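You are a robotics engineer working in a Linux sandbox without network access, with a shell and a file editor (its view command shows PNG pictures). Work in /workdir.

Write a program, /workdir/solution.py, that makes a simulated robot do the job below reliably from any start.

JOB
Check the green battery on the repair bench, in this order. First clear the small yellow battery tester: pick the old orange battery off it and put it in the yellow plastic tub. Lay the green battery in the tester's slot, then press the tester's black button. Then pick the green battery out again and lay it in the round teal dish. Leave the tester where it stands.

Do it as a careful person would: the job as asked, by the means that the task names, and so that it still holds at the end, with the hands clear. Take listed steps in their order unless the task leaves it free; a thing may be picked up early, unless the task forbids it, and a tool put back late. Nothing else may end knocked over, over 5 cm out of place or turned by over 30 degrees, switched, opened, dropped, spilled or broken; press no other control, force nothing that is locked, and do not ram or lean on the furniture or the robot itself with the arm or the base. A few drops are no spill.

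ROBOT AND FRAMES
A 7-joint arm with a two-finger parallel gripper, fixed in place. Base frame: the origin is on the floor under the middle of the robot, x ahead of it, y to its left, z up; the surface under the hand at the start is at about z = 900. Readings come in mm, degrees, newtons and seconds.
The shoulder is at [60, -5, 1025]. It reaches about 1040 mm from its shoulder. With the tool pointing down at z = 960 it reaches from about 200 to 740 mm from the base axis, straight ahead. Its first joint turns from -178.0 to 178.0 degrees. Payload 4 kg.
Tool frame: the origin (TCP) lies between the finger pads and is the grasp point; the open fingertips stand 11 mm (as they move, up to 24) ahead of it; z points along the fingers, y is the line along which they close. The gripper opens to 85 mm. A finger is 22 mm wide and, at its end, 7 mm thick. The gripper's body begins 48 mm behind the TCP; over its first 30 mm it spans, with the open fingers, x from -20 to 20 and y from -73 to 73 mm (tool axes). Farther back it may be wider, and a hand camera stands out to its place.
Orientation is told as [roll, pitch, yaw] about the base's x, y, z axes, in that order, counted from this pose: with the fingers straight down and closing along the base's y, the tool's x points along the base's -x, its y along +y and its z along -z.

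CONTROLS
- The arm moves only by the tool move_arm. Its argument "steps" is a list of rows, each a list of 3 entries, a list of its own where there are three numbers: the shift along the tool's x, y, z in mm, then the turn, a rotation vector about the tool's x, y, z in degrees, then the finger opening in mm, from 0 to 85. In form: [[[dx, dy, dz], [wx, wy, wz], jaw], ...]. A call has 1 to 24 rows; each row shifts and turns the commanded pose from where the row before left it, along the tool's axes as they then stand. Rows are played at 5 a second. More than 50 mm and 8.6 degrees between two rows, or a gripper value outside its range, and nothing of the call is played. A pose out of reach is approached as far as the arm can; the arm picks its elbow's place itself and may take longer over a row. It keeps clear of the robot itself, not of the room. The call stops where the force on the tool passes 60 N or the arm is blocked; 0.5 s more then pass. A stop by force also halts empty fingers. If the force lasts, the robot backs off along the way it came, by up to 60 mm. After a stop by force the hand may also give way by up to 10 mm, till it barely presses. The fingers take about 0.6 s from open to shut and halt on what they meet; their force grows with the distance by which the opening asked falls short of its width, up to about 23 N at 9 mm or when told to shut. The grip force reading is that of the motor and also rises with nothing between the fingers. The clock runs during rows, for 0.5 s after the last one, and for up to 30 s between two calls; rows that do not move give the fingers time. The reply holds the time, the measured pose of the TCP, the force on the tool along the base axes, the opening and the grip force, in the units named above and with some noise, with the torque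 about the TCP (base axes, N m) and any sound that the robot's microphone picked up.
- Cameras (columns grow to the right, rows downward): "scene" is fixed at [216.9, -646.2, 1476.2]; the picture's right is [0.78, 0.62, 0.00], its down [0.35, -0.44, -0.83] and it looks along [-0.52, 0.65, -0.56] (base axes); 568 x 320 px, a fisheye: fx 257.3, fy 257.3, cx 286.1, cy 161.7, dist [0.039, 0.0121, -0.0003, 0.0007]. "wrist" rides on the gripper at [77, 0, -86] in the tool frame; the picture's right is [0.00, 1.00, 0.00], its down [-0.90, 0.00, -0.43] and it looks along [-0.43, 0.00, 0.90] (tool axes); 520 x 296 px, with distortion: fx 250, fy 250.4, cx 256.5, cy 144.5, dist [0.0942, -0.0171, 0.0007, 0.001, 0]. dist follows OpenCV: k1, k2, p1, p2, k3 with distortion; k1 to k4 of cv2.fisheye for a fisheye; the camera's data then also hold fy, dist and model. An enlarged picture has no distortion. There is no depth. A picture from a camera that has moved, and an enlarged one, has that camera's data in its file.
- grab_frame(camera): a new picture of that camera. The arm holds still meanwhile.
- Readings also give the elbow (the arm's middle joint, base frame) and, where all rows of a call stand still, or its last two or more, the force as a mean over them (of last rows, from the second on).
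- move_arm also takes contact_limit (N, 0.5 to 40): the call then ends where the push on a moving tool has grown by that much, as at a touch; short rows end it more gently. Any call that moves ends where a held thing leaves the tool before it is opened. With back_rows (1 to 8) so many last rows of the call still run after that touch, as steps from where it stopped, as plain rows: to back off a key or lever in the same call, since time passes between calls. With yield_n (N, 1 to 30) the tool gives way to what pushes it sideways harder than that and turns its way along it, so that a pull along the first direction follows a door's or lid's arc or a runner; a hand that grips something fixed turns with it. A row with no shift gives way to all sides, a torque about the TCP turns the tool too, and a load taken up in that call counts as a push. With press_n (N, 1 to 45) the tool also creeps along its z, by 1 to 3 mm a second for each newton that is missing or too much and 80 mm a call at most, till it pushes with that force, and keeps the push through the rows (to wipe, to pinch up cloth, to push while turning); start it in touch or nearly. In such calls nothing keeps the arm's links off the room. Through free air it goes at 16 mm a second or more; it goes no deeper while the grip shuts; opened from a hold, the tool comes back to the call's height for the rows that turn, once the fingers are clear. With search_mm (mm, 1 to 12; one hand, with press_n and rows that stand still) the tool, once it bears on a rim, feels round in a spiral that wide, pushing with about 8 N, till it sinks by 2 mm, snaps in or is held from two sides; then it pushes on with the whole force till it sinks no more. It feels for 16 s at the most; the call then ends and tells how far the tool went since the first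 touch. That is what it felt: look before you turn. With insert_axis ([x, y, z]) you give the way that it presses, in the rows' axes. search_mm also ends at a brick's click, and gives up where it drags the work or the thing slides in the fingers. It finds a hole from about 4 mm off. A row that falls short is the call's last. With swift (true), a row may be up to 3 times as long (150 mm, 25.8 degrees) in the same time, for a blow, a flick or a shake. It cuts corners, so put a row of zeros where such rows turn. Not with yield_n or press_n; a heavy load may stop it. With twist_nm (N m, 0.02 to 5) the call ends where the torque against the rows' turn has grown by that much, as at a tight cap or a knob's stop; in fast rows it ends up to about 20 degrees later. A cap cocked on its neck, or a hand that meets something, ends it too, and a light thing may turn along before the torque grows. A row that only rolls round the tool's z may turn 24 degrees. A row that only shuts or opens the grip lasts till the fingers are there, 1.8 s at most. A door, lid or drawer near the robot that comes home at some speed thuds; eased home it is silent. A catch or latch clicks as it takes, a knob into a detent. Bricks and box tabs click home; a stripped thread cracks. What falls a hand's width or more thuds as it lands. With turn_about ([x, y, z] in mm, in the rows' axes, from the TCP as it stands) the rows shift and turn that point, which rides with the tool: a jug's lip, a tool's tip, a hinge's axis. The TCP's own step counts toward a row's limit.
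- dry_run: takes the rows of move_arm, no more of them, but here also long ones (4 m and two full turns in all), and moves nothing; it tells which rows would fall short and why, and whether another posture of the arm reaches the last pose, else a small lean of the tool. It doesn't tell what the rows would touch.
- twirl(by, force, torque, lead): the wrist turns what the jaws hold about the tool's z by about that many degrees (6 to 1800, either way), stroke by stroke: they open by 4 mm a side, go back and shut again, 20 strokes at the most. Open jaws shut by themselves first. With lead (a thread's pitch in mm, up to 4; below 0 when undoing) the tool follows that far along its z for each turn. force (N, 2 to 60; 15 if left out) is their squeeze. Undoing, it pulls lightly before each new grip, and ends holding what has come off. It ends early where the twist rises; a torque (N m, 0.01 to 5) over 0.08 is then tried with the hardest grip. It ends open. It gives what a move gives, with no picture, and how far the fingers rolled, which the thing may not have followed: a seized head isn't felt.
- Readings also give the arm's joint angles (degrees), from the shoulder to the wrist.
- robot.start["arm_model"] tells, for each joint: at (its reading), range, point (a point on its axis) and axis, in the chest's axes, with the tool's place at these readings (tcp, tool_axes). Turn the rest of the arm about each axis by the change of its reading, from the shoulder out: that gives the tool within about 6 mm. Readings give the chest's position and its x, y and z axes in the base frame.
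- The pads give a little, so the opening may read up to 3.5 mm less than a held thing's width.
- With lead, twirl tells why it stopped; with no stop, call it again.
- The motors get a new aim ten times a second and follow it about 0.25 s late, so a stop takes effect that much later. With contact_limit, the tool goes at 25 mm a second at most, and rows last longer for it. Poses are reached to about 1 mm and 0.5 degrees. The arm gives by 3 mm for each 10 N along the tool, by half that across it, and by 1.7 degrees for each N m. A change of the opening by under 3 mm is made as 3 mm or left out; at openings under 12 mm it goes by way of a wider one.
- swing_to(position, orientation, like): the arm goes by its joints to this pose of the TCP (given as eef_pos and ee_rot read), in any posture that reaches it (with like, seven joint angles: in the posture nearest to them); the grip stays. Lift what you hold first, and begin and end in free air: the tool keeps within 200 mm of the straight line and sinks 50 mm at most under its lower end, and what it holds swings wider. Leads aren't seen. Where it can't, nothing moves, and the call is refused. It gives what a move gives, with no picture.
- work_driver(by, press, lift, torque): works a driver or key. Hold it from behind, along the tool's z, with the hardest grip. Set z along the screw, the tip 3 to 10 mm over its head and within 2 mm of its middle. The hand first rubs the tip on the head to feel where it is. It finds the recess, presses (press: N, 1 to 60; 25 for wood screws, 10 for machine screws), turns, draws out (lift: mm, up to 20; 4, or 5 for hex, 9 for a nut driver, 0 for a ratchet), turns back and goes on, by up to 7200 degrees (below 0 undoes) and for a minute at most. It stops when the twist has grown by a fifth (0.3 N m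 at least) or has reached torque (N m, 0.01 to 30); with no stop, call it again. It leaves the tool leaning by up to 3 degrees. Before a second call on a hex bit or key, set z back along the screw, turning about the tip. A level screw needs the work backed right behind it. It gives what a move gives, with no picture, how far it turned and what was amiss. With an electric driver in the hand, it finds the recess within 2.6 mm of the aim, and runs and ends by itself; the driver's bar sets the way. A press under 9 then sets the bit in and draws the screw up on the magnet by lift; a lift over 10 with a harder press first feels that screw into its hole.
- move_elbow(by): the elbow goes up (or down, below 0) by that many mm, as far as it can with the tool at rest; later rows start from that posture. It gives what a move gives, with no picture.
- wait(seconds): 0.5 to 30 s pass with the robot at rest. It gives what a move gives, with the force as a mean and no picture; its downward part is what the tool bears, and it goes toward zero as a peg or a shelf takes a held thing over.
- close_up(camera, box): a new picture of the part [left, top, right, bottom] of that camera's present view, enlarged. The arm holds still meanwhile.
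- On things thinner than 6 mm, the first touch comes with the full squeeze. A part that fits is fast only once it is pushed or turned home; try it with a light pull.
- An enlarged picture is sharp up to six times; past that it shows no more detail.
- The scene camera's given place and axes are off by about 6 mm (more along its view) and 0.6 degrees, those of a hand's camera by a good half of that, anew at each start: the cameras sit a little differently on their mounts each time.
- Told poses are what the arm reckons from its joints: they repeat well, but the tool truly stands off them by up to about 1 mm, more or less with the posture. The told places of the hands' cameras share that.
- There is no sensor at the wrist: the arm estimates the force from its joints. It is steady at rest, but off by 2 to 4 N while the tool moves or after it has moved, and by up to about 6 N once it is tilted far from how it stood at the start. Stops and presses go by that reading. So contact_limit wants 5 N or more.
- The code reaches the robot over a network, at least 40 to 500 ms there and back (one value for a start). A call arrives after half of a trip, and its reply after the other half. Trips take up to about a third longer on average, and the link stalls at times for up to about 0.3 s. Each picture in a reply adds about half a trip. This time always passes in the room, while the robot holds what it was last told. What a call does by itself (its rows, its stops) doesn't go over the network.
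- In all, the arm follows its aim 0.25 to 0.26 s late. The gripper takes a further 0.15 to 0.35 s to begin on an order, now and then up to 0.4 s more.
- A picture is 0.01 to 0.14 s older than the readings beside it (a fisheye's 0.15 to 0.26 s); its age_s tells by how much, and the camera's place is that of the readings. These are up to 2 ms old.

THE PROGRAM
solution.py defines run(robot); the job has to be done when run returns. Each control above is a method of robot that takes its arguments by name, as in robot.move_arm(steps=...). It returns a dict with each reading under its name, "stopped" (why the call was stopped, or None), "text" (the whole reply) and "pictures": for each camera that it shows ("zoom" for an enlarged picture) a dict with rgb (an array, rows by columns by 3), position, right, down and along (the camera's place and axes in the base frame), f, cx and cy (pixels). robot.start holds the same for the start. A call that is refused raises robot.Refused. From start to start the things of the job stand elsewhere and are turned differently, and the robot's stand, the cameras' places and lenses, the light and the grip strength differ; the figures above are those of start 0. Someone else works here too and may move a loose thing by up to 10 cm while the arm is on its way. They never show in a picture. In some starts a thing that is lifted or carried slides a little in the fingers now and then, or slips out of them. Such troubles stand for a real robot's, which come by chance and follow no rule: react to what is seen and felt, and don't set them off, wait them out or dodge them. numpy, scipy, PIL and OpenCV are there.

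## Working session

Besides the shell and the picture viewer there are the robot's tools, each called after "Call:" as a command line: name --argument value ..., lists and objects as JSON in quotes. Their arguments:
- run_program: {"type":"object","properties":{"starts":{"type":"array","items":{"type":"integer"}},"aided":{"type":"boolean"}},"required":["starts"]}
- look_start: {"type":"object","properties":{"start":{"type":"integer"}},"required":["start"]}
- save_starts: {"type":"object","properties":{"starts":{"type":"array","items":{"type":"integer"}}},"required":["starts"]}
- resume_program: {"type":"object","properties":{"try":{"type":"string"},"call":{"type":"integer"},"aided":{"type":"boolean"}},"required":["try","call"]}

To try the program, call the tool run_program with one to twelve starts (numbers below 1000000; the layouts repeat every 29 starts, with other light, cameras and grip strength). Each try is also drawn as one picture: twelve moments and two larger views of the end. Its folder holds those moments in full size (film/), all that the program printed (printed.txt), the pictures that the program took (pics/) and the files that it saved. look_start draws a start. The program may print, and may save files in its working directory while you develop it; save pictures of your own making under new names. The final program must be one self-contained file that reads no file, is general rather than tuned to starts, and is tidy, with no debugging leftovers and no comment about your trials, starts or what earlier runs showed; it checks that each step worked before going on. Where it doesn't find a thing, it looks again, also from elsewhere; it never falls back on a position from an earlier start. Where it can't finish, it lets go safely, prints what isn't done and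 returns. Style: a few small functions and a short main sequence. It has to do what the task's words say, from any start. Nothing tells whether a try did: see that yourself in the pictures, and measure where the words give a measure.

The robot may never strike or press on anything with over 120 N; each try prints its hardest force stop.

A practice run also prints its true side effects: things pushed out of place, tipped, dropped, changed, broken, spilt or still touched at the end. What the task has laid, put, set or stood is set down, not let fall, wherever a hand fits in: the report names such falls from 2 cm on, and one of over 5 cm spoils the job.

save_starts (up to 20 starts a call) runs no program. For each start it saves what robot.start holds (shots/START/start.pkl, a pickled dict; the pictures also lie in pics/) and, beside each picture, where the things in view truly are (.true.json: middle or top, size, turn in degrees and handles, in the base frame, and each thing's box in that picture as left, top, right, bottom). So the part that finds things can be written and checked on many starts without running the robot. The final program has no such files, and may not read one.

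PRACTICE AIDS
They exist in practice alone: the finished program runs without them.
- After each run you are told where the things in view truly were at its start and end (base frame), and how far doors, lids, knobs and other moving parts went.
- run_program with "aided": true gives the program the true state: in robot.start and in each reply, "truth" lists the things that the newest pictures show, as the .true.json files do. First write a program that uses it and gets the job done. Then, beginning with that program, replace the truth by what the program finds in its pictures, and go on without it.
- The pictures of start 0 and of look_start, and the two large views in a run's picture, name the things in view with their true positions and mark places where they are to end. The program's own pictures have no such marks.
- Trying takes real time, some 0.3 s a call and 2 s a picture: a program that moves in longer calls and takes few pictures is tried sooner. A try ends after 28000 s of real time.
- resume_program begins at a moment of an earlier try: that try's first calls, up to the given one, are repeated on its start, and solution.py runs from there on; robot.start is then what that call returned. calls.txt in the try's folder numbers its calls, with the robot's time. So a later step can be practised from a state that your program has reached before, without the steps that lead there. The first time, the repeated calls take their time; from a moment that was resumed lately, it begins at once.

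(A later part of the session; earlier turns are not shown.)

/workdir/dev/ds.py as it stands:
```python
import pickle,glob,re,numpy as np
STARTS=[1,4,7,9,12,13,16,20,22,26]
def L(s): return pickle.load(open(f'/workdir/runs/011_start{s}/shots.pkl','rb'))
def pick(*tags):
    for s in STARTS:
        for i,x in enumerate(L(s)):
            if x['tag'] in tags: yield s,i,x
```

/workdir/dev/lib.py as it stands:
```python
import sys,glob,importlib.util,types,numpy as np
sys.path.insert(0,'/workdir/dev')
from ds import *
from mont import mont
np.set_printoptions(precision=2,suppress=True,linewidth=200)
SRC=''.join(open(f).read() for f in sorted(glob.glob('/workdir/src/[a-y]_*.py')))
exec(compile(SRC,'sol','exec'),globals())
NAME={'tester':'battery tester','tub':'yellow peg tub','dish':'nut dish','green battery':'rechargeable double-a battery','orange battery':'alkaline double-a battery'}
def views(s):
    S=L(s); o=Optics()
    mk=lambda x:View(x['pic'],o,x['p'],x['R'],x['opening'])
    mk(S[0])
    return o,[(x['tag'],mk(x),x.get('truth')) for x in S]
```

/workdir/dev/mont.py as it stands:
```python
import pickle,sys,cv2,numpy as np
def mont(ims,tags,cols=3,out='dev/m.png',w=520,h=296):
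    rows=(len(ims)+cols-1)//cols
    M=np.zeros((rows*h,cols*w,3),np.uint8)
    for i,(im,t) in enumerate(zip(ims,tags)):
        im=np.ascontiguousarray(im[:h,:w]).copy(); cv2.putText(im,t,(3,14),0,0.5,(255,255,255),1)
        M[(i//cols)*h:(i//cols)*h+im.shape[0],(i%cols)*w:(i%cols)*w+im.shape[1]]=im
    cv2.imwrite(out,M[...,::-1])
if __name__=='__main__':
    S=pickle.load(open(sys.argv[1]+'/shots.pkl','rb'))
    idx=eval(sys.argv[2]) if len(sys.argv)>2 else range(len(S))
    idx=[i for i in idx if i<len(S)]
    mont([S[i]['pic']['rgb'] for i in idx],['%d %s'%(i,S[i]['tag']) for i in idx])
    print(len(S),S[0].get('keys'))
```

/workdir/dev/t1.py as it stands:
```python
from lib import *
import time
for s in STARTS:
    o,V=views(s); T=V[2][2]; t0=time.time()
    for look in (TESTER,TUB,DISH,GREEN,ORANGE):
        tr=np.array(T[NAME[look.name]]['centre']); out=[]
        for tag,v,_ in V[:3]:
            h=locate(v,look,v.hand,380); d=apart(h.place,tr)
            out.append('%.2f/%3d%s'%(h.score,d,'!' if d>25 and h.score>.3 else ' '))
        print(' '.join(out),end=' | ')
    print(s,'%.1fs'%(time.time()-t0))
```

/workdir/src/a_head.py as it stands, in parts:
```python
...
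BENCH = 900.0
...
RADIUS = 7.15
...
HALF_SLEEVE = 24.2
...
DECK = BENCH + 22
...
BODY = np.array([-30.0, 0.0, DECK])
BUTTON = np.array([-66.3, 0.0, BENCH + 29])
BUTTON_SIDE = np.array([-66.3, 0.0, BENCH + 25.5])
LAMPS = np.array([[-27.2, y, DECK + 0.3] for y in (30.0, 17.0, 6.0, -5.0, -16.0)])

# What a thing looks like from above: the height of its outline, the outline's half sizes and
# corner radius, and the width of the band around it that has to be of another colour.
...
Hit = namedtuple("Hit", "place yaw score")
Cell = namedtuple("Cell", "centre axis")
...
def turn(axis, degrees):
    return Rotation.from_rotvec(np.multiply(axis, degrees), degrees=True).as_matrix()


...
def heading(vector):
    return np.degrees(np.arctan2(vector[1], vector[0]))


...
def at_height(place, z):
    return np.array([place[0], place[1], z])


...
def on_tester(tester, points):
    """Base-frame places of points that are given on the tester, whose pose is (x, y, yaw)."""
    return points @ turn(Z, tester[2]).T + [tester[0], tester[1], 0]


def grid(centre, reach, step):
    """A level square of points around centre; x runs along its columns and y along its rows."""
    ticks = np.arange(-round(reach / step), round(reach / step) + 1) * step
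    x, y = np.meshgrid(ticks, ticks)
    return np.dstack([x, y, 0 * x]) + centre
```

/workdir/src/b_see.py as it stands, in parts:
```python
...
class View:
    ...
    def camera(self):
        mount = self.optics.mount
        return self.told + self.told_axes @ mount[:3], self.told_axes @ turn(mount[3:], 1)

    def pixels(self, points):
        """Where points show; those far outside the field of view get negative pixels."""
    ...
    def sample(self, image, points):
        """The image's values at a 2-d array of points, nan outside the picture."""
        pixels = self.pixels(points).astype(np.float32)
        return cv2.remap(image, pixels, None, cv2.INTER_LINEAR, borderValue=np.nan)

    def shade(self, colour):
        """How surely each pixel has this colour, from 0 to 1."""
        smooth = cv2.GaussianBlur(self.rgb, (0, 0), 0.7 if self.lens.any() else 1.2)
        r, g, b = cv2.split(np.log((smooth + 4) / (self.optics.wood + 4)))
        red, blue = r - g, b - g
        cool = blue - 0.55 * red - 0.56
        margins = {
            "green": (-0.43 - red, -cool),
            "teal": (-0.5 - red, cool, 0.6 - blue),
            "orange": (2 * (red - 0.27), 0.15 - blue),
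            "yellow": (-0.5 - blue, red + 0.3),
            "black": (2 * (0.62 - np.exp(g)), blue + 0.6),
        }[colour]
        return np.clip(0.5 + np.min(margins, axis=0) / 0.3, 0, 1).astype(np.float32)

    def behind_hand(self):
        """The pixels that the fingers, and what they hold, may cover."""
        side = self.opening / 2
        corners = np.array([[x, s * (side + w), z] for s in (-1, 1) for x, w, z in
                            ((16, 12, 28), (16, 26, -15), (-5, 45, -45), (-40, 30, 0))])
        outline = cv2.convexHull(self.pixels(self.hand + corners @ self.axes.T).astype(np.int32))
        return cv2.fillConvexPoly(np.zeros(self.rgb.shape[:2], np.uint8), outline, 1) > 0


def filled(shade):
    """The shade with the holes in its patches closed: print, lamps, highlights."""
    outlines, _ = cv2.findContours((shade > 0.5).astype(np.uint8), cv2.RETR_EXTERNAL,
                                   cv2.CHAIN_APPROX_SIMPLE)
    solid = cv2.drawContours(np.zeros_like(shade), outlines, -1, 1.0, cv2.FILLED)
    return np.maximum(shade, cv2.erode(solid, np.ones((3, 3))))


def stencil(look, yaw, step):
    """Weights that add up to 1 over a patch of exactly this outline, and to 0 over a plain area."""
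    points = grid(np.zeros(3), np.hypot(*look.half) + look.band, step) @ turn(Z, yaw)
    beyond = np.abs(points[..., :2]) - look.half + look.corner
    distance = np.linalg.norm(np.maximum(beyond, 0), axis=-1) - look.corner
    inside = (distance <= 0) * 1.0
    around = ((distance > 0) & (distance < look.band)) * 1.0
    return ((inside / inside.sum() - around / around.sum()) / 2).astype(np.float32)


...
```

View /workdir/dev/m.png

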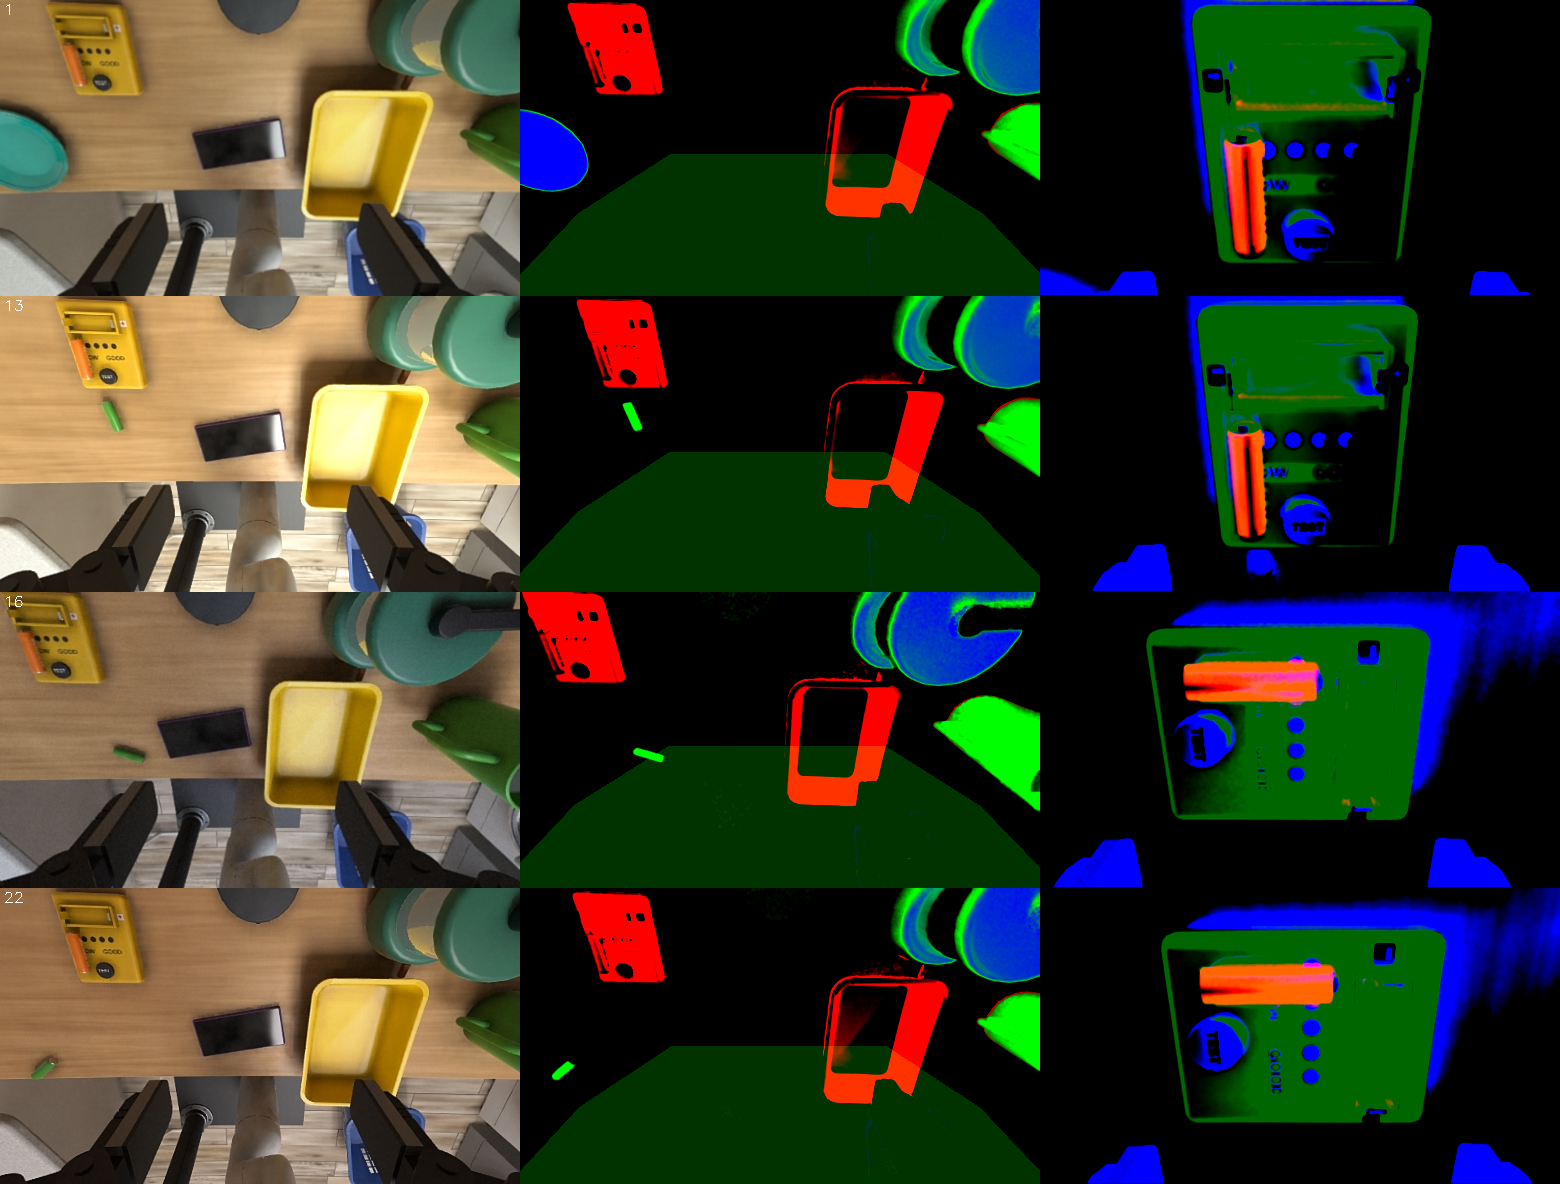

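```bash
cd /workdir/dev; cat > t2.py <<'E'
from lib import *
ims=[];tg=[]
for s,k in ((1,1),(13,1),(13,5),(4,5),(16,4),(26,6)):
    o,V=views(s); v=V[k][1]
    w=cv2.GaussianBlur(v.rgb,(0,0),1)/o.wood*np.array([1.26,1,.65],np.float32)
    r,g,b=cv2.split(w.astype(np.float32))
    hue=np.degrees(np.arctan2(np.sqrt(3)*(g-b),2*r-g-b))
    ims.append(v.rgb.astype(np.uint8)); tg.append(str(s))
    c=cv2.applyColorMap(np.clip((hue-20)/50*255,0,255).astype(np.uint8),cv2.COLORMAP_TURBO)[...,::-1]*((r-b)>.08)[...,None]; ims.append(c.astype(np.uint8)); tg.append('hue 20-70')
    ims.append(np.dstack([np.clip((g-b)*220,0,255).astype(np.uint8)]*3)); tg.append('g-b')
mont(ims,tg,3,out='m.png')
E
python3 t2.py
```

```text
(no output)
```

View /workdir/dev/m.png

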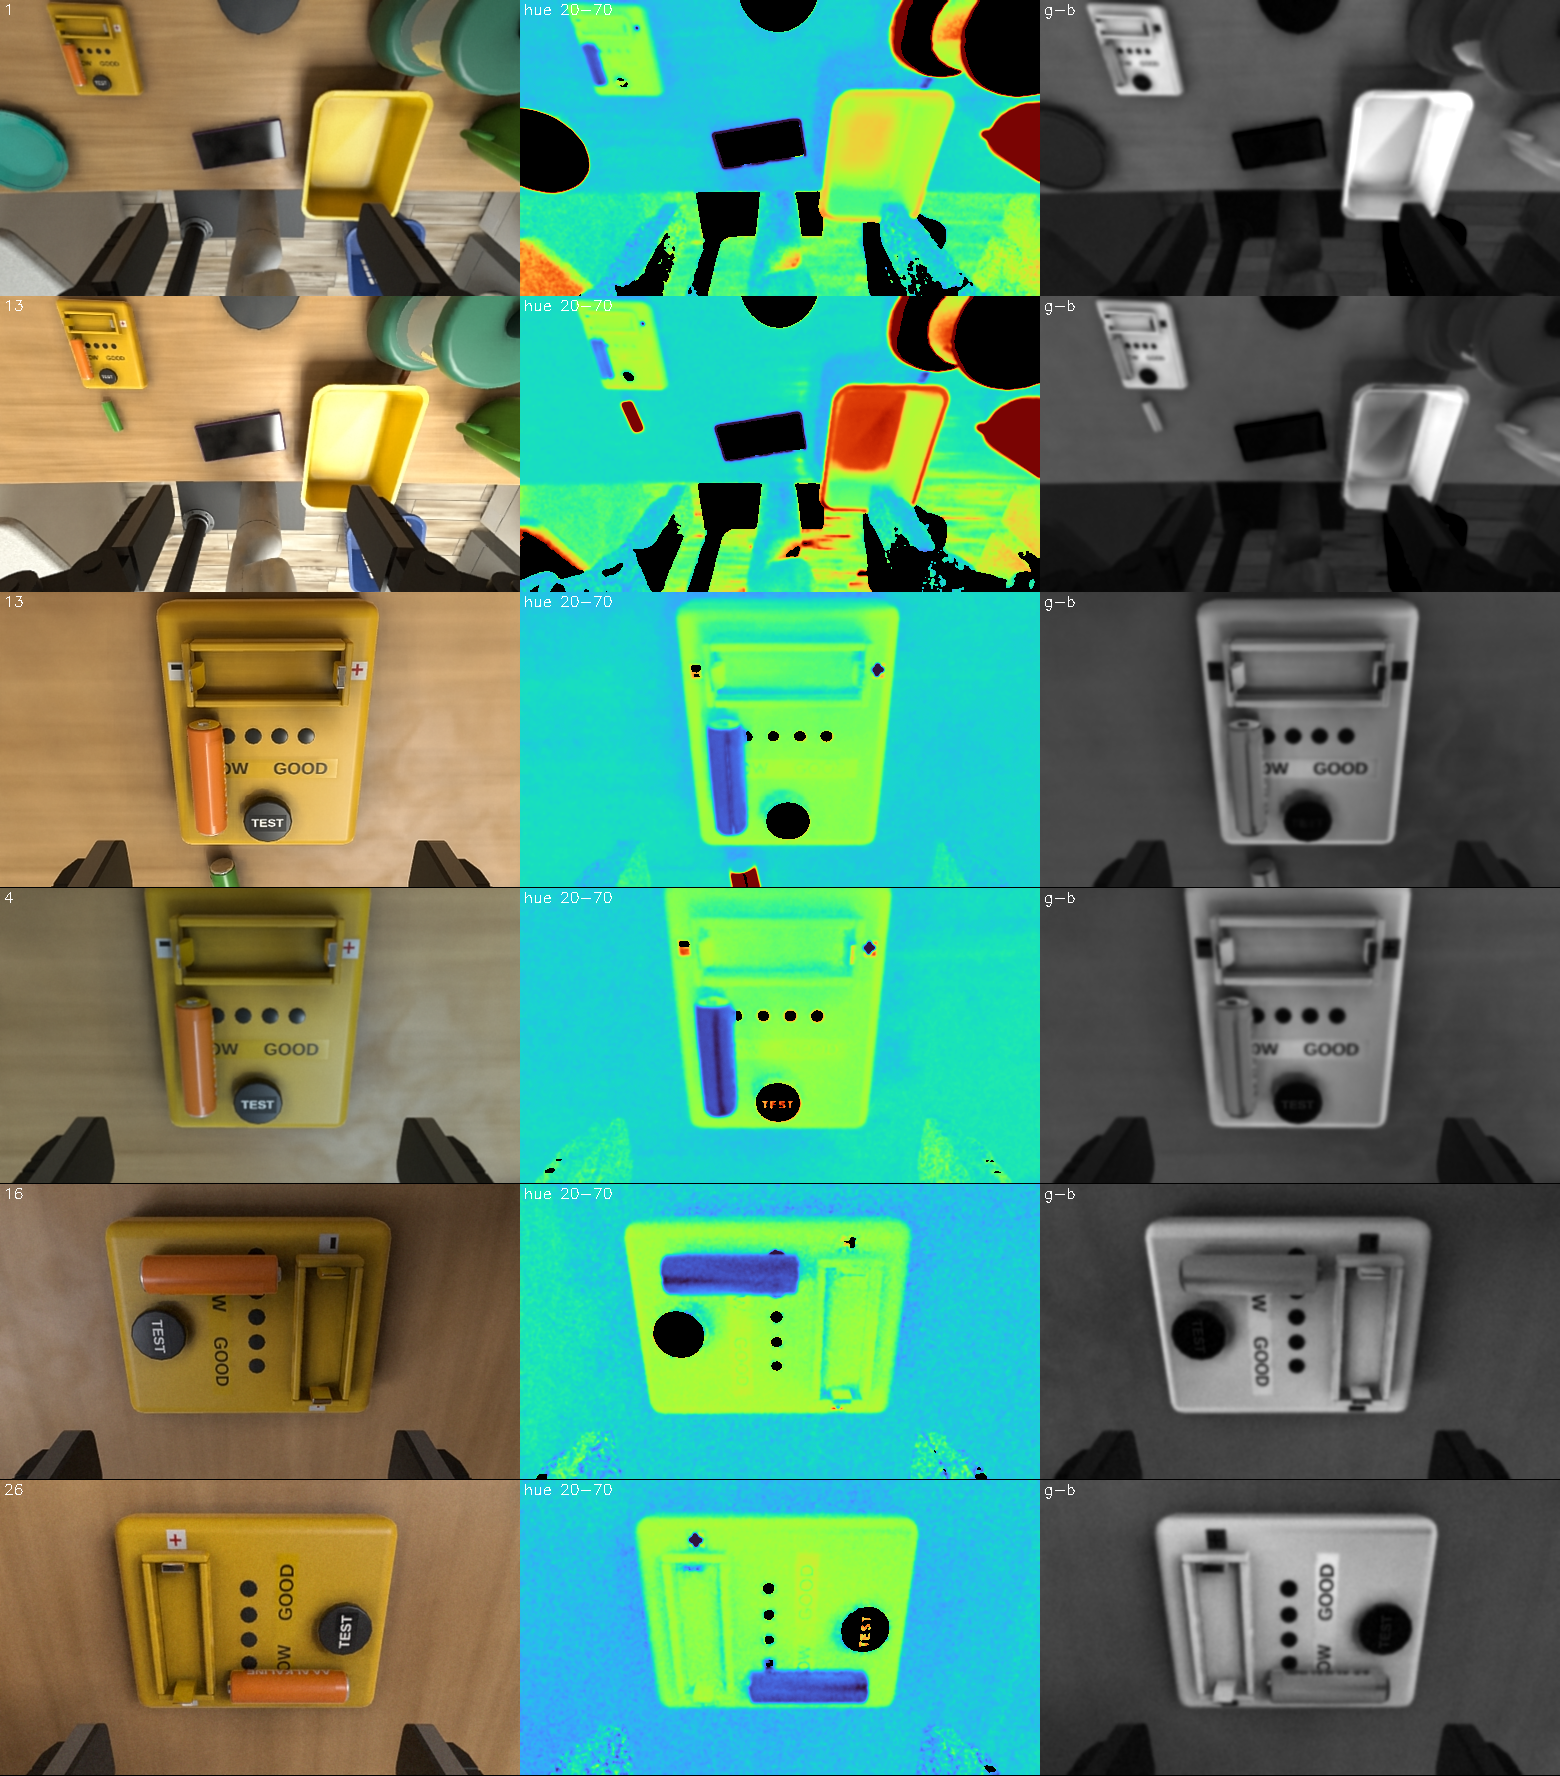

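```bash
cd /workdir; python3 - <<'E'
import re
s=open('src/b_see.py').read()
a=s.index('    def shade(self'); b=s.index('    def behind_hand')
s=s[:a]+'''    def channels(self):
        """Red, green and blue as they would be in white light."""
        smooth = cv2.GaussianBlur(self.rgb, (0, 0), 0.7 if self.lens.any() else 1.2)
        return cv2.split((smooth / self.optics.wood * WOOD).astype(np.float32))

    def shade(self, colour):
        """How surely each pixel has this colour, from 0 to 1."""
        r, g, b = self.channels()
        across, along = np.sqrt(0.75) * (g - b), r - (g + b) / 2
        hue = np.degrees(np.arctan2(across, along)) % 360
        strength = np.hypot(across, along) / (np.max([r, g, b], axis=0) + 0.05)
        redness = r / (g + 0.02)
        margins = {
            "orange": ((30 - hue) / 8 + (redness - 1.55) * 2.5 - 0.2, (hue - 8) / 8, (strength - 0.25) * 8),
            "yellow": ((hue - 39.5) / 5, (82 - hue) / 10, (strength - 0.25) * 8),
            "green": ((hue - 68) / 30, (140 - hue) / 20, (strength - 0.2) * 6),
            "teal": ((hue - 145) / 20, (200 - hue) / 20, (strength - 0.12) * 10),
            "grey": ((0.3 - strength) * 4,),
        }[colour]
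        return np.clip(0.5 + np.min(margins, axis=0), 0, 1).astype(np.float32)

'''+s[b:]
a=s.index('def stencil')
s=s[:a]+'''def stencils(look, yaw):
    """Averaging weights over a thing's outline and over the band around it."""
    points = grid(np.zeros(3), np.hypot(*look.half) + look.band, look.step) @ turn(Z, yaw)
    beyond = np.abs(points[..., :2]) - look.half + look.corner
    distance = np.linalg.norm(np.maximum(beyond, 0), axis=-1) - look.corner
    inside = (distance <= 0).astype(np.float32)
    around = ((distance > 0.2 * look.band) & (distance < look.band)).astype(np.float32)
    return inside / inside.sum(), around / around.sum()


def locate(view, look, near, within):
    """The best match of a thing's outline around a place; a whole, clean one scores 1."""
    shade = filled(view.shade(look.colour))
    evidence = np.where(view.behind_hand() & (shade < 0.5), 0, 2 * shade - 1).astype(np.float32)
    points = grid(at_height(near, look.z), within + np.hypot(*look.half) + look.band, look.step)
    plan = np.nan_to_num(view.sample(evidence, points))
    best = Hit(near, 0.0, -1.0)
    for yaw in np.arange(0, 180, 180 if look.corner == look.half[0] else 5):
        inside, around = stencils(look, yaw)
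        scores = (cv2.matchTemplate(plan, inside, cv2.TM_CCORR)
                  - 3 * cv2.matchTemplate(np.maximum(plan, 0), around, cv2.TM_CCORR))
        rows, columns = np.nonzero(scores > scores.max() - 0.004)
        if scores.max() > best.score:
            middle = np.argmin(np.hypot(rows - rows.mean(), columns - columns.mean()))
            edge = len(inside) // 2
            best = Hit(points[rows[middle] + edge, columns[middle] + edge], yaw, scores.max())
    return best


# ---------------------------------------------------------------- the tester

def spot(view, image, guess, radius):
    """The pixel in the middle of a round dark spot near guess, or None where there is no clean one."""
    points = grid(guess, radius + 3.2, radius / 20)
    patch = view.sample(image, points)
    offsets = np.linalg.norm(points - guess, axis=-1)
    if np.isnan(patch).any():
        return None
    dark, light = np.median(patch[offsets < radius / 2]), np.median(patch[offsets > radius + 1])
    blots = filled((patch < (dark + light) / 2).astype(np.float32)).astype(np.uint8)
    labels = cv2.connectedComponents(blots, connectivity=4)[1]
    blot = points[(labels == labels[len(labels) // 2, len(labels) // 2]) & (blots > 0)]
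    if dark > light / 2 or not 0.65 < len(blot) / (400 * np.pi) < 1.35:
        return None
    narrow, wide = np.sqrt(np.linalg.eigvalsh(np.cov(blot[:, :2].T)))
    return view.pixels(blot.mean(axis=0)) if wide < 1.16 * narrow else None


def tester_marks(view, near):
    """A rough pose of the tester and its marks as (view, place on the tester, pixel), or None."""
    knob = locate(view, KNOB, near, 70)
    if knob.score < 0.4:
        return None
    _, g, b = view.channels()
    yellowness = g - b
    poses = [np.r_[(knob.place - turn(Z, yaw) @ BUTTON)[:2], yaw] for yaw in np.arange(-180, 180.0)]
    gaps = np.vstack([LAMPS + 6 * X, LAMPS - 5.5 * Y])
    on_lamps, on_gaps = (view.sample(yellowness, np.array([on_tester(pose, points) for pose in poses]))
                         for points in (LAMPS, gaps))
    contrast = np.minimum(on_gaps[:, :5], on_gaps[:, 5:]) - on_lamps
    pose = poses[np.argmax(np.nan_to_num(contrast).clip(0).sum(axis=1))]
    marks = [(view, BUTTON, spot(view, 1 - view.shade("grey"), knob.place, 12.0))]
    marks += [(view, lamp, spot(view, yellowness, on_tester(pose, lamp), 3.3)) for lamp in LAMPS]
    marks = [mark for mark in marks if mark[2] is not None]
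    return (pose, marks) if len(marks) >= 3 else None


def misfit(pose, marks):
    """By how many mm each mark was seen off its place on a tester that stands at pose."""
    errors = []
    for view, point, pixel in marks:
        place = on_tester(pose, point)
        errors.append((view.pixels(place) - pixel) / view.focal * np.linalg.norm(place - view.told))
    return np.concatenate(errors)


def fit_tester(view, near):
    """The tester's pose (x, y, yaw) from one picture, or None."""
    seen = tester_marks(view, near)
    if seen is None:
        return None
    fit = least_squares(misfit, seen[0], args=(seen[1],), loss="soft_l1", f_scale=0.3)
    return fit.x if np.median(np.abs(fit.fun)) < 0.6 else None


def fit_mount(optics, sightings):
    """Corrects the camera's mount so that all sightings of the tester agree; tells whether they do."""
    marks = [mark for _, seen in sightings for mark in seen]

    def errors(values):
        optics.mount = values[3:]
        return np.r_[misfit(values[:3], marks), 0.25 * values[3:] / [4, 4, 4, 0.4, 0.4, 0.4]]

    fit = least_squares(errors, np.r_[sightings[-1][0], np.zeros(6)], loss="soft_l1", f_scale=0.3)
    good = np.percentile(np.abs(errors(fit.x)), 90) < 0.7
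    optics.mount = fit.x[3:] * good
    return good


# ---------------------------------------------------------------- a battery

def rays_near(view, colour, cell):
    """Sight lines to a patch around a battery, with how much of its colour each one met."""
    eye = view.camera()[0]
    sight = (cell.centre - eye) / np.linalg.norm(cell.centre - eye)
    side = np.cross(sight, cell.axis)
    along, across = np.meshgrid(np.arange(-40, 40, 0.6), np.arange(-15, 15, 0.5))
    points = cell.centre + along[..., None] * cell.axis + across[..., None] * side / np.linalg.norm(side)
    seen = view.sample(filled(view.shade(colour)), points)
    rays = points[~np.isnan(seen)] - eye
    return eye, rays / np.linalg.norm(rays, axis=1, keepdims=True), seen[~np.isnan(seen)]


def sleeve_cover(cell, radius, eye, rays, blur):
    """How far each sight line is covered by the battery's coloured sleeve, from 0 to 1."""
    start = eye - cell.centre
    climb = rays @ cell.axis
    spread = 1 - climb ** 2
    flat_start = start - (start @ cell.axis) * cell.axis
    nearest = -(rays @ flat_start) / spread
    miss = np.sqrt(np.maximum(flat_start @ flat_start - nearest ** 2 * spread, 1e-6))
    entry = nearest - np.sqrt((np.maximum(radius ** 2 - miss ** 2, 0) + 0.5) / spread)
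    along = start @ cell.axis + entry * climb
    return (1 + np.tanh((radius - miss) / blur)) * (1 + np.tanh((HALF_SLEEVE - np.abs(along)) / blur)) / 4


def fit_cell(views, colour, build, values, leeway):
    """Fits a battery, made by build(values), to pictures. Gives it with the share that agrees."""
    first = np.r_[values, RADIUS]
    leeway = np.r_[leeway, 0.2]
    values = first
    for blur in (2.0, 0.8, 0.45):
        sights = [rays_near(view, colour, build(values[:-1])) for view in views]

        def errors(trial):
            gaps = [sleeve_cover(build(trial[:-1]), trial[-1], eye, rays, blur) - seen
                    for eye, rays, seen in sights]
            return np.concatenate(gaps + [(trial - first) / leeway])

        values = least_squares(errors, values, x_scale=1.0, max_nfev=25, ftol=1e-4).x
    cell, shares = build(values[:-1]), []
    for eye, rays, seen in sights:
        cover = sleeve_cover(cell, values[-1], eye, rays, blur)
        shares.append(np.minimum(cover, seen).sum() / max(np.maximum(cover, seen).sum(), 1500))
    return cell, min(shares)


def fit_lying(views, look, hit):
    """A battery at rest, from two pictures."""
    def build(v):
        return Cell(v[:3], turn(Z, v[3]) @ turn(Y, v[4]) @ X)

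    return fit_cell(views, look.colour, build, np.r_[hit.place, hit.yaw, 0], [20, 20, 20, 20, 3])


def fit_held(view, look, hold):
    """A battery between the pads, from one picture; hold and the result are in the tool frame."""
    def build(v):
        return Cell(view.hand + view.axes @ (hold.centre + v[:3]), view.axes @ turn(Y, v[3]) @ hold.axis)

    cell, share = fit_cell([view], look.colour, build, np.zeros(4), [10, 1, 1, 2])
    return Cell((cell.centre - view.hand) @ view.axes, cell.axis @ view.axes), share

'''
open('src/b_see.py','w').write(s)
s=open('src/a_head.py').read()
a=s.index('# What a thing looks'); b=s.index('Hit = ')
s=s[:a]+'''# What a thing looks like from above: its colour, the height, half sizes and corner radius of its
# outline, the width of the band around it that has another colour, and the grain of the search.
Look = namedtuple("Look", "name colour z half corner band step")
TESTER = Look("tester", "yellow", DECK - 6, (55, 42), 8, 30, 3.0)
TUB = Look("tub", "yellow", BENCH + 60, (98, 68), 22, 35, 3.0)
DISH = Look("dish", "teal", BENCH + 20, (69, 69), 69, 25, 2.0)
GREEN = Look("green battery", "green", BENCH + 10, (23, 6), 2, 20, 1.5)
ORANGE = Look("orange battery", "orange", DECK + 4, (23, 6), 2, 20, 1.5)
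KNOB = Look("button", "grey", BUTTON[2], (11.5, 11.5), 11.5, 6, 0.5)
WOOD = np.array([1.26, 1.0, 0.65])      # the bench's colour in white light

'''+s[b:]
s=s.replace('BUTTON_SIDE = np.array([-66.3, 0.0, BENCH + 25.5])\n','')
open('src/a_head.py','w').write(s)
E
cd dev; python3 t1.py; cat > t3.py <<'E'
from lib import *
import time
for s in STARTS:
    o,V=views(s); T=V[3][2]; t0=time.time()
    c=np.array(T['battery tester']['centre']); sl=np.array(T['battery tester slot']['top'])
    sg=[tester_marks(v,c) for t,v,_ in V if t=='tester']
    print(s,[x and len(x[1]) for x in sg],end=' ')
    sg=[x for x in sg if x]
    ok=fit_mount(o,sg); P=np.array([fit_tester(v,c) for t,v,_ in V if t=='tester'])-[sl[0],sl[1],0]
    marks=[m for _,x in sg for m in x]; e=misfit(P.mean(0)+[sl[0],sl[1],0],marks)
    print(ok,o.mount,'pose',P.mean(0),'sd',P.std(0),'rms %.2f max %.2f'%(e.std(),abs(e).max()),end=' ')
    v=V[5][1]; h=locate(v,ORANGE,c,80); cell,sh=fit_lying([V[4][1],V[5][1]],ORANGE,h)
    print('\n    orange',cell.centre-T[NAME['orange battery']]['centre'],cell.axis,'%.2f %.2f'%(h.score,sh),'%.1fs'%(time.time()-t0))
    pickle.dump(o.mount,open(f'/tmp/mount{s}.pkl','wb'))
E
python3 t3.py
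```

```text
0.98/  6  0.78/  3  0.96/  9  | 0.42/ 69! 0.76/  7  0.07/408  | 0.75/  1  0.68/  5  0.99/  3  | 0.00/123  0.78/756! 0.98/  7  | 0.99/  5  0.99/  7  1.00/  8  | 1 2.2s
0.97/ 10  0.38/  6  0.33/  4  | 0.56/ 72! 0.88/  8  0.03/437  | 0.00/ 50  0.05/849  0.77/  6  | 0.96/  8  0.98/  7  0.96/  5  | 0.94/  5  0.74/  5  0.86/  4  | 4 2.1s
0.96/  3  0.39/  4  0.32/  2  | 0.46/108! 0.51/  5  0.06/356  | 0.00/ 48  0.10/845  0.93/  3  | 0.98/  0  0.99/  4  0.99/  4  | 0.92/  3  0.87/  8  0.98/  3  | 7 2.0s
1.00/  7  0.43/  9  0.33/  8  | 0.46/108! 0.77/  6  0.23/590  | 0.09/  4  0.05/785  0.89/  5  | 0.00/191  0.67/774! 0.99/  1  | 0.95/  9  0.94/  0  0.94/  6  | 9 1.9s
0.95/  2  0.42/ 11  0.36/  1  | 0.78/ 48! 0.91/  1  0.02/360  | 0.00/ 61  0.14/786  0.81/  4  | 0.92/  1  0.93/  2  0.94/  2  | 0.90/  3  0.88/  2  0.98/  1  | 12 2.0s
0.93/  0  0.70/  6  0.90/  2  | 0.50/ 65! 0.72/  3  0.04/427  | 0.00/ 36  0.51/822! 0.77/  2  | 0.97/  2  0.98/  4  0.98/  1  | 0.88/  2  0.77/  3  0.97/  2  | 13 2.0s
0.97/  9  0.81/  1  0.96/  4  | 0.73/ 49! 0.85/  6  0.06/419  | 0.00/143  0.37/842! 0.96/  5  | 0.98/  8  0.99/  7  0.97/  5  | 0.94/  6  0.99/ 11  0.98/  5  | 16 1.9s
0.96/  5  0.41/  8  0.34/  3  | 0.53/ 68! 0.95/  3  0.02/435  | 0.00/ 56  0.09/853  0.76/  3  | 0.98/  0  0.98/  4  0.97/  3  | 0.91/  1  0.94/  3  0.99/  4  | 20 1.9s
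0.99/  4  0.81/  5  0.99/  3  | 0.47/105! 0.78/  3  0.10/412  | 0.00/ 49  0.52/840! 0.94/  2  | 0.99/  1  0.99/  7  0.98/  2  | 0.93/  4  0.92/  5  0.98/  2  | 22 1.9s
0.95/  4  0.40/  8  0.32/  2  | 0.78/ 48! 0.89/  1  0.02/390  | 0.00/159  0.12/884  0.94/  5  | 0.98/  3  0.97/  4  0.98/  5  | 0.96/  1  0.78/  5  0.95/  2  | 26 1.8s
1 [4, 3, 4, 4] True [-2.78 -6.28  5.24 -0.54  0.14  0.1 ] pose [-0.9   0.78  0.11] sd [0.11 0.31 0.81] rms 2.58 max 10.32 
    orange [-1.78  1.35 -2.07] [ 1.    0.   -0.01] 1.00 0.95 0.8s
4 [None, 4, 4, 4] True [ 2.19  4.81 -2.22 -0.06  0.06  0.  ] pose [-0.46  0.76 -0.21] sd [0.1  0.36 0.66] rms 0.26 max 0.73 
    orange [-0.94  1.25 -1.15] [ 1.   -0.    0.02] 1.00 0.95 0.8s
7 [4, 4, 4, 4] True [ 0.28 -4.05 -1.67 -0.22  0.02 -0.  ] pose [1.08 1.94 0.16] sd [0.04 0.49 0.85] rms 0.27 max 0.79 
    orange [ 0.49  2.23 -1.27] [1.   0.   0.01] 0.97 0.94 0.8s
9 [4, 4, 4, 4] True [-1.73 -1.86  1.68 -0.12 -0.31 -0.11] pose [ 1.59 -0.39  0.27] sd [0.06 0.47 0.75] rms 0.26 max 0.72 
    orange [ 1.01 -0.19 -1.2 ] [1.   0.01 0.02] 1.00 0.94 0.9s
12 [4, 4, 4, 3] True [-1.25 -0.11 -5.37 -0.2  -0.12 -0.05] pose [0.41 0.71 0.1 ] sd [0.06 0.36 0.8 ] rms 0.24 max 0.79 
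    orange [-0.09  1.12 -1.07] [1.   0.   0.02] 1.00 0.95 0.6s
13 [4, 4, 4, 4] True [-1.35 -1.68 -4.39 -0.37 -0.21 -0.09] pose [-0.43  1.29  0.3 ] sd [0.04 0.47 0.75] rms 0.24 max 0.71 
    orange [-1.06  1.48 -1.38] [1.   0.   0.02] 1.00 0.94 0.6s
16 [4, 4, 4, 4] True [ 4.32 -0.17 -1.3  -0.15  0.31  0.08] pose [-1.1  -1.04  0.02] sd [0.02 0.42 0.73] rms 0.25 max 0.74 
    orange [-1.7  -0.67 -1.38] [ 1.   -0.    0.01] 0.99 0.94 0.7s
20 [4, 4, 4, 3] True [ 0.22 -0.76 -8.2  -0.22 -0.   -0.01] pose [0.46 2.23 0.3 ] sd [0.05 0.37 0.79] rms 0.24 max 0.75 
    orange [-0.21  2.36 -1.36] [1.   0.01 0.02] 0.99 0.95 0.6s
22 [4, 4, 4, 4] True [-2.09 -1.53  0.13 -0.04  0.02  0.02] pose [0.23 1.15 0.58] sd [0.1  0.48 0.7 ] rms 0.24 max 0.68 
    orange [-0.38  1.02 -0.93] [1.   0.01 0.02] 0.99 0.94 0.7s
26 [4, 4, 4, 4] True [ 0.98  0.41 -1.38 -0.44  0.07  0.04] pose [ 1.25 -1.34 -0.21] sd [0.03 0.45 0.73] rms 0.26 max 0.68 
    orange [ 0.78 -0.78 -1.42] [ 1.   -0.    0.01] 0.99 0.95 0.9s
```

```bash
cd /workdir/dev; cat > t4.py <<'E'
from lib import *
D=[]
for s in STARTS:
    o,V=views(s); T=V[3][2]; c=np.array(T['battery tester']['centre'])
    sg=[tester_marks(v,c) for t,v,_ in V if t=='tester']
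    if s==1:
        for x in sg: print(x[0],[m[1][1] for m in x[1]])
        continue
    sg=[x for x in sg if x]; fit_mount(o,sg)
    D.append((o,[m for _,x in sg for m in x],np.r_[sg[-1][0],o.mount]))
def res(x):
    out=[]
    for i,(o,marks,_) in enumerate(D):
        v=x[6+9*i:15+9*i]; o.mount=v[3:]
        mk=[(a,(b+x[:3]) if b[0]<-60 else b+[0,0,0]+np.array([0,{6:x[3],-16:x[4]}.get(int(b[1]),0),0]),c) for a,b,c in marks]
        out+= [misfit(v[:3],mk),0.1*v[3:]/[4,4,4,.4,.4,.4]]
    return np.r_[np.concatenate(out),x[1]*100,x[5]]
x=least_squares(res,np.r_[np.zeros(6),np.concatenate([d[2] for d in D])]).x
print(x[:6],res(x).std()); print(x[6:].reshape(-1,9))
o,marks,_=D[1]; print(res(x)[:len(D[0][1])*2].reshape(-1,2).T); 
E
python3 t4.py
```

```text
[444.29 206.84  -1.  ] [np.float64(0.0), np.float64(6.0), np.float64(-5.0), np.float64(-16.0)]
[446.06 186.01 -18.  ] [np.float64(0.0), np.float64(17.0), np.float64(6.0)]
[443.29 206.84  -1.  ] [np.float64(0.0), np.float64(6.0), np.float64(-5.0), np.float64(-16.0)]
[444.8 214.5   0. ] [np.float64(0.0), np.float64(6.0), np.float64(-5.0), np.float64(-16.0)]
[-0.29 -0.   -2.26  0.12 -0.02 -0.  ] 0.07142922168624853
[[499.5  210.74  -0.23   1.85   3.55  -1.36  -0.41   0.17   0.03]
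 [501.07 211.94   0.18   0.24  -4.07  -0.52  -0.17   0.03  -0.03]
 [501.61 209.62   0.28  -1.61  -1.96   3.02  -0.07  -0.35  -0.11]
 [500.4  260.71   0.14  -1.38  -0.15  -4.42  -0.17  -0.07  -0.07]
 [449.59 211.35   0.38  -1.36  -1.77  -3.07  -0.32  -0.2   -0.19]
 [448.9  258.97   0.04   4.26  -0.28  -0.13  -0.11   0.32   0.06]
 [500.43 212.19   0.27   0.05  -0.78  -7.3   -0.18   0.06  -0.01]
 [450.24 211.2    0.71  -2.24  -1.59   1.44   0.03   0.09  -0.06]
 [501.25 258.6   -0.34   1.16   0.21  -0.21  -0.43  -0.01   0.18]]
[[ 0.12 -0.02 -0.02  0.04 -0.1  -0.   -0.04 -0.09  0.11  0.03 -0.01 -0.01]
 [ 0.02  0.05  0.04  0.01  0.05  0.   -0.   -0.05 -0.03 -0.02 -0.04 -0.03]]
```

```bash
cd /workdir; python3 - <<'E'
s=open('src/b_see.py').read()
a=s.index('def tester_marks'); b=s.index('def misfit')
s=s[:a]+'''def guess_tester(view, near):
    """A rough pose of the tester: its button, and the turn about it that fits lamps and labels."""
    knob = locate(view, KNOB, near, 70)
    if knob.score < 0.4:
        return None
    poses = [np.r_[(knob.place - turn(Z, yaw) @ BUTTON)[:2], yaw] for yaw in np.arange(-180, 180.0)]
    marks, bare = (np.nan_to_num(view.sample(view.yellowness(), np.array([on_tester(p, points) for p in poses])))
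                   for points in (np.vstack([LAMPS, LABELS]), np.vstack([LAMPS - 5.5 * Y, LAMPS + 7 * X])))
    return poses[np.argmax(bare.mean(axis=1) - marks.mean(axis=1))]


def tester_marks(view, pose):
    """The button and the lamps that show near their places, as (view, place on the tester, pixel)."""
    marks = [(view, BUTTON, spot(view, 1 - view.shade("grey"), on_tester(pose, BUTTON), 12.0))]
    marks += [(view, lamp, spot(view, view.yellowness(), on_tester(pose, lamp), 3.3)) for lamp in LAMPS]
    return [mark for mark in marks if mark[2] is not None]


'''+s[b:]
a=s.index('def fit_tester'); b=s.index('# ---------------------------------------------------------------- a battery')
s=s[:a]+'''def fit_tester(view, near):
    """The tester's pose (x, y, yaw) from one picture, or None."""
    pose = guess_tester(view, near)
    marks = [] if pose is None else tester_marks(view, pose)
    if len(marks) < 4:
        return None
    fit = least_squares(misfit, pose, args=(marks,), loss="soft_l1", f_scale=0.2)
    return fit.x if np.percentile(np.abs(fit.fun), 80) < 0.6 else None


def fit_mount(optics, views, near):
    """Corrects the camera's mount until all pictures of the tester agree; tells whether they do."""
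    def errors(values):
        optics.mount = values[3:]
        return np.r_[misfit(values[:3], marks), 0.1 * values[3:] / [4, 4, 4, 0.4, 0.4, 0.4]]

    guesses = [(view, guess_tester(view, near)) for view in views]
    guesses = [(view, pose) for view, pose in guesses if pose is not None]
    for _ in range(2):
        marks = [mark for view, pose in guesses for mark in tester_marks(view, pose)]
        if len(marks) < 3 * len(views):
            break
        fit = least_squares(errors, np.r_[guesses[0][1], optics.mount], loss="soft_l1", f_scale=0.2)
        guesses = [(view, fit.x[:3]) for view in views]
    else:
        if np.percentile(np.abs(errors(fit.x)), 90) < 0.5:
            return True
    optics.mount = np.zeros(6)
    return False


'''+s[b:]
s=s.replace('''    def shade(self, colour):''','''    def yellowness(self):
        _, g, b = self.channels()
        return g - b

    def shade(self, colour):''')
open('src/b_see.py','w').write(s)
s=open('src/a_head.py').read()
s=s.replace('BUTTON = np.array([-66.3, 0.0, BENCH + 29])','BUTTON = np.array([-66.6, 0.0, BENCH + 26.7])\nBUTTON_TOP = BENCH + 29')
s=s.replace('''-16.0)])
''','''-16.0)])
LABELS = np.array([[0.0, y, DECK + 0.3] for y in (35.5, -35.5)])
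''')
open('src/a_head.py','w').write(s)
E
cd dev; cat > t3.py <<'E'
from lib import *
import time
for s in STARTS:
    o,V=views(s); T=V[3][2]; t0=time.time()
    c=np.array(T['battery tester']['centre']); sl=np.array(T['battery tester slot']['top'])
    W=[v for t,v,_ in V if t=='tester']
    print(s,[(lambda p:p is not None and int(p[2]))(guess_tester(v,c)) for v in W],end=' ')
    ok=fit_mount(o,W,c); P=[fit_tester(v,c) for v in W]; n=[p is not None for p in P]; P=np.array([p for p in P if p is not None])
    marks=[tester_marks(v,P.mean(0)) for v in W]; e=misfit(P.mean(0),sum(marks,[]))
    print([len(m) for m in marks],ok,o.mount,'pose',P.mean(0)-[sl[0],sl[1],0],'sd',P.std(0),'rms %.2f max %.2f'%(e.std(),abs(e).max()))
    pickle.dump(o.mount,open(f'/tmp/mount{s}.pkl','wb'))
    G=V[2][2][NAME['green battery']]
    Z2=[(t,v) for t,v,_ in V if t[:3] in('end','sid','gwi')]
    for (t,v),(t2,v2) in list(zip(Z2,Z2[1:]))[:2]:
        h=locate(v,GREEN,np.array(G['centre']),60); cell,sh=fit_lying([v,v2],GREEN,h)
        print('    ',t,t2,cell.centre-G['centre'],'yaw %.1f'%((heading(cell.axis)-G['yaw']+90)%180-90),'tilt %.1f'%np.degrees(cell.axis[2]),'%.2f %.2f'%(h.score,sh))
    for t,v,_ in V:
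        if t[:4] in('grip','held'):
            hold,sh=fit_held(v,GREEN,Cell(np.array([0,0,18.3]),X)); print('    ',t,hold.centre,'tilt %.1f'%np.degrees(hold.axis[2]),'%.2f'%sh,'z %.1f'%v.hand[2], (cell.centre-v.hand)@v.axes if t=='grip' else '')
E
python3 t3.py
```

```text
1 [0, 1, 0, 1] [4, 4, 4, 4] True [-2.55 -5.4   7.65 -0.21  0.04 -0.06] pose [-0.94  1.07  0.35] sd [0.05 0.08 0.08] rms 0.10 max 0.28
     side-1 side+1 [-1.57  0.56 -0.22] yaw 0.8 tilt -2.9 1.00 0.96
     side+1 gwide [-1.1   0.84 -1.04] yaw -0.1 tilt 1.0 0.91 0.96
     grip [-0.85 -1.09 17.6 ] tilt 6.0 0.82 z 926.0 [-0.51 -1.62 20.05]
     held2 [-0.99 -1.25 17.55] tilt 6.1 0.83 z 970.6 
4 [-1, -1, 0, 1] [4, 4, 4, 4] True [ 2.19  4.12 -1.33 -0.22  0.06 -0.03] pose [-0.5   0.8  -0.18] sd [0.03 0.04 0.06] rms 0.07 max 0.14
     gwide end0 [-1.26  0.81 -1.54] yaw -0.2 tilt -0.4 0.98 0.96
     end0 side-1 [-1.2   0.91 -2.03] yaw -0.2 tilt 0.1 0.99 0.96
     grip [ 1.96 -1.01 18.63] tilt -1.4 0.86 z 925.8 [ 0.34 -1.17 20.83]
     held2 [ 1.74 -1.34 18.88] tilt -1.6 0.85 z 971.7 
7 [0, -1, 0, 2] [4, 4, 4, 4] True [ 0.25 -4.05 -0.39 -0.15  0.03 -0.03] pose [1.08 2.01 0.24] sd [0.03 0.04 0.06] rms 0.06 max 0.12
     side-1 side+1 [ 0.78  2.16 -1.54] yaw -0.6 tilt -1.2 1.00 0.95
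     side+1 gwide [ 0.89  2.13 -1.39] yaw -0.2 tilt -0.4 1.00 0.95
     grip [ 0.92 -0.91 19.06] tilt -1.6 0.89 z 925.8 [-0.51 -1.53 20.19]
     held0 [ 1.02 -1.07 19.24] tilt -1.7 0.88 z 971.2 
9 [0, 1, 0, 1] [4, 4, 4, 4] True [-1.58 -1.95  3.12 -0.06 -0.36 -0.11] pose [ 1.62 -0.32  0.31] sd [0.08 0.01 0.08] rms 0.08 max 0.16
     gwide end2 [ 1.59 -0.59 -1.08] yaw 0.5 tilt -0.9 0.99 0.95
     end2 side+1 [ 1.18  0.07 -1.76] yaw 0.6 tilt 0.3 0.99 0.91
     grip [-2.86 -0.26 18.32] tilt -2.3 0.85 z 925.4 [-5.13  5.33 20.1 ]
     held2 [-3.76 -0.66 18.29] tilt -1.5 0.87 z 970.3 
12 [0, 0, 0, 1] [4, 4, 4, 4] True [-1.37 -0.05 -4.34 -0.14 -0.07 -0.08] pose [0.39 0.78 0.23] sd [0.06 0.05 0.06] rms 0.08 max 0.17
     gwide end2 [-0.18  0.45 -1.31] yaw -0.3 tilt -0.7 0.98 0.95
     end2 side-1 [-0.15  0.61 -1.67] yaw -0.4 tilt 0.1 0.98 0.96
     grip [ 2.59  0.55 18.59] tilt -1.2 0.86 z 925.8 [ 1.07 -0.31 20.47]
     held0 [ 2.01  0.65 18.61] tilt -0.9 0.85 z 971.3 
13 [0, -1, 0, 2] [4, 4, 4, 4] True [-1.35 -1.74 -2.87 -0.31 -0.2  -0.18] pose [-0.4   1.41  0.44] sd [0.07 0.06 0.08] rms 0.09 max 0.18
     side-1 side+1 [-0.21  1.25 -1.58] yaw -0.2 tilt 0.5 1.00 0.95
     side+1 gwide [-0.07  1.25 -1.18] yaw -0.1 tilt 0.1 1.00 0.95
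     grip [ 1.26 -0.88 19.04] tilt -1.4 0.87 z 925.7 [ 0.04 -1.9  19.89]
     held0 [ 0.99 -0.93 19.11] tilt -1.1 0.88 z 970.9 
16 [0, -1, 0, 1] [4, 4, 4, 4] True [ 4.21 -0.23  0.03 -0.09  0.33  0.07] pose [-1.09 -0.98  0.07] sd [0.05 0.05 0.1 ] rms 0.08 max 0.18
     gwide end2 [-2.04 -1.34  0.02] yaw 0.1 tilt -0.6 1.00 0.96
     end2 side-1 [-1.77 -0.61 -1.32] yaw 0.0 tilt 0.2 1.00 0.96
     grip [ 0.83 -1.12 19.  ] tilt -1.4 0.86 z 926.3 [-0.61 -1.52 20.62]
     held0 [ 1.33 -1.17 19.12] tilt -1.5 0.86 z 971.6 
20 [0, 0, 0, 1] [4, 4, 4, 4] True [ 0.04 -0.7  -7.35 -0.16  0.07 -0.02] pose [0.44 2.23 0.33] sd [0.05 0.05 0.04] rms 0.08 max 0.20
     gwide end0 [1.06 1.23 0.13] yaw 0.3 tilt -2.0 0.99 0.95
     end0 side-1 [ 0.12  1.87 -1.53] yaw 0.3 tilt -1.0 1.00 0.96
     grip [ 2.56  1.06 18.49] tilt -1.2 0.89 z 925.4 [ 1.09  1.76 19.93]
     held2 [ 3.82  1.01 18.64] tilt -1.9 0.88 z 971.4 
22 [1, -1, 0, 2] [4, 4, 4, 4] True [-2.19 -1.57  1.56  0.04  0.07 -0.05] pose [0.26 1.25 0.73] sd [0.11 0.1  0.13] rms 0.11 max 0.24
     gwide end0 [ 0.46 -0.73 -1.  ] yaw 1.2 tilt -1.6 1.00 0.96
     end0 side-1 [-0.18 -0.14 -1.87] yaw 1.1 tilt -0.8 1.00 0.96
     grip [ 2.63  0.77 18.6 ] tilt -1.3 0.87 z 925.5 [ 0.78 -0.47 20.37]
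     held2 [ 2.51  0.85 18.5 ] tilt -1.3 0.88 z 970.7 
26 [0, -1, -1, 1] [4, 4, 4, 4] True [ 1.17  0.23 -0.14 -0.42 -0.01  0.13] pose [ 1.26 -1.33 -0.28] sd [0.07 0.07 0.05] rms 0.10 max 0.22
     gwide end2 [ 1.09 -1.49 -0.25] yaw 0.3 tilt -1.2 0.99 0.96
     end2 side-1 [ 0.84 -1.32 -0.93] yaw 0.2 tilt 0.1 0.99 0.95
     grip [ 0.34  0.06 18.65] tilt -1.7 0.89 z 925.4 [-0.98 -0.61 19.34]
     held0 [ 0.26  0.21 18.54] tilt -1.8 0.88 z 970.5 
```

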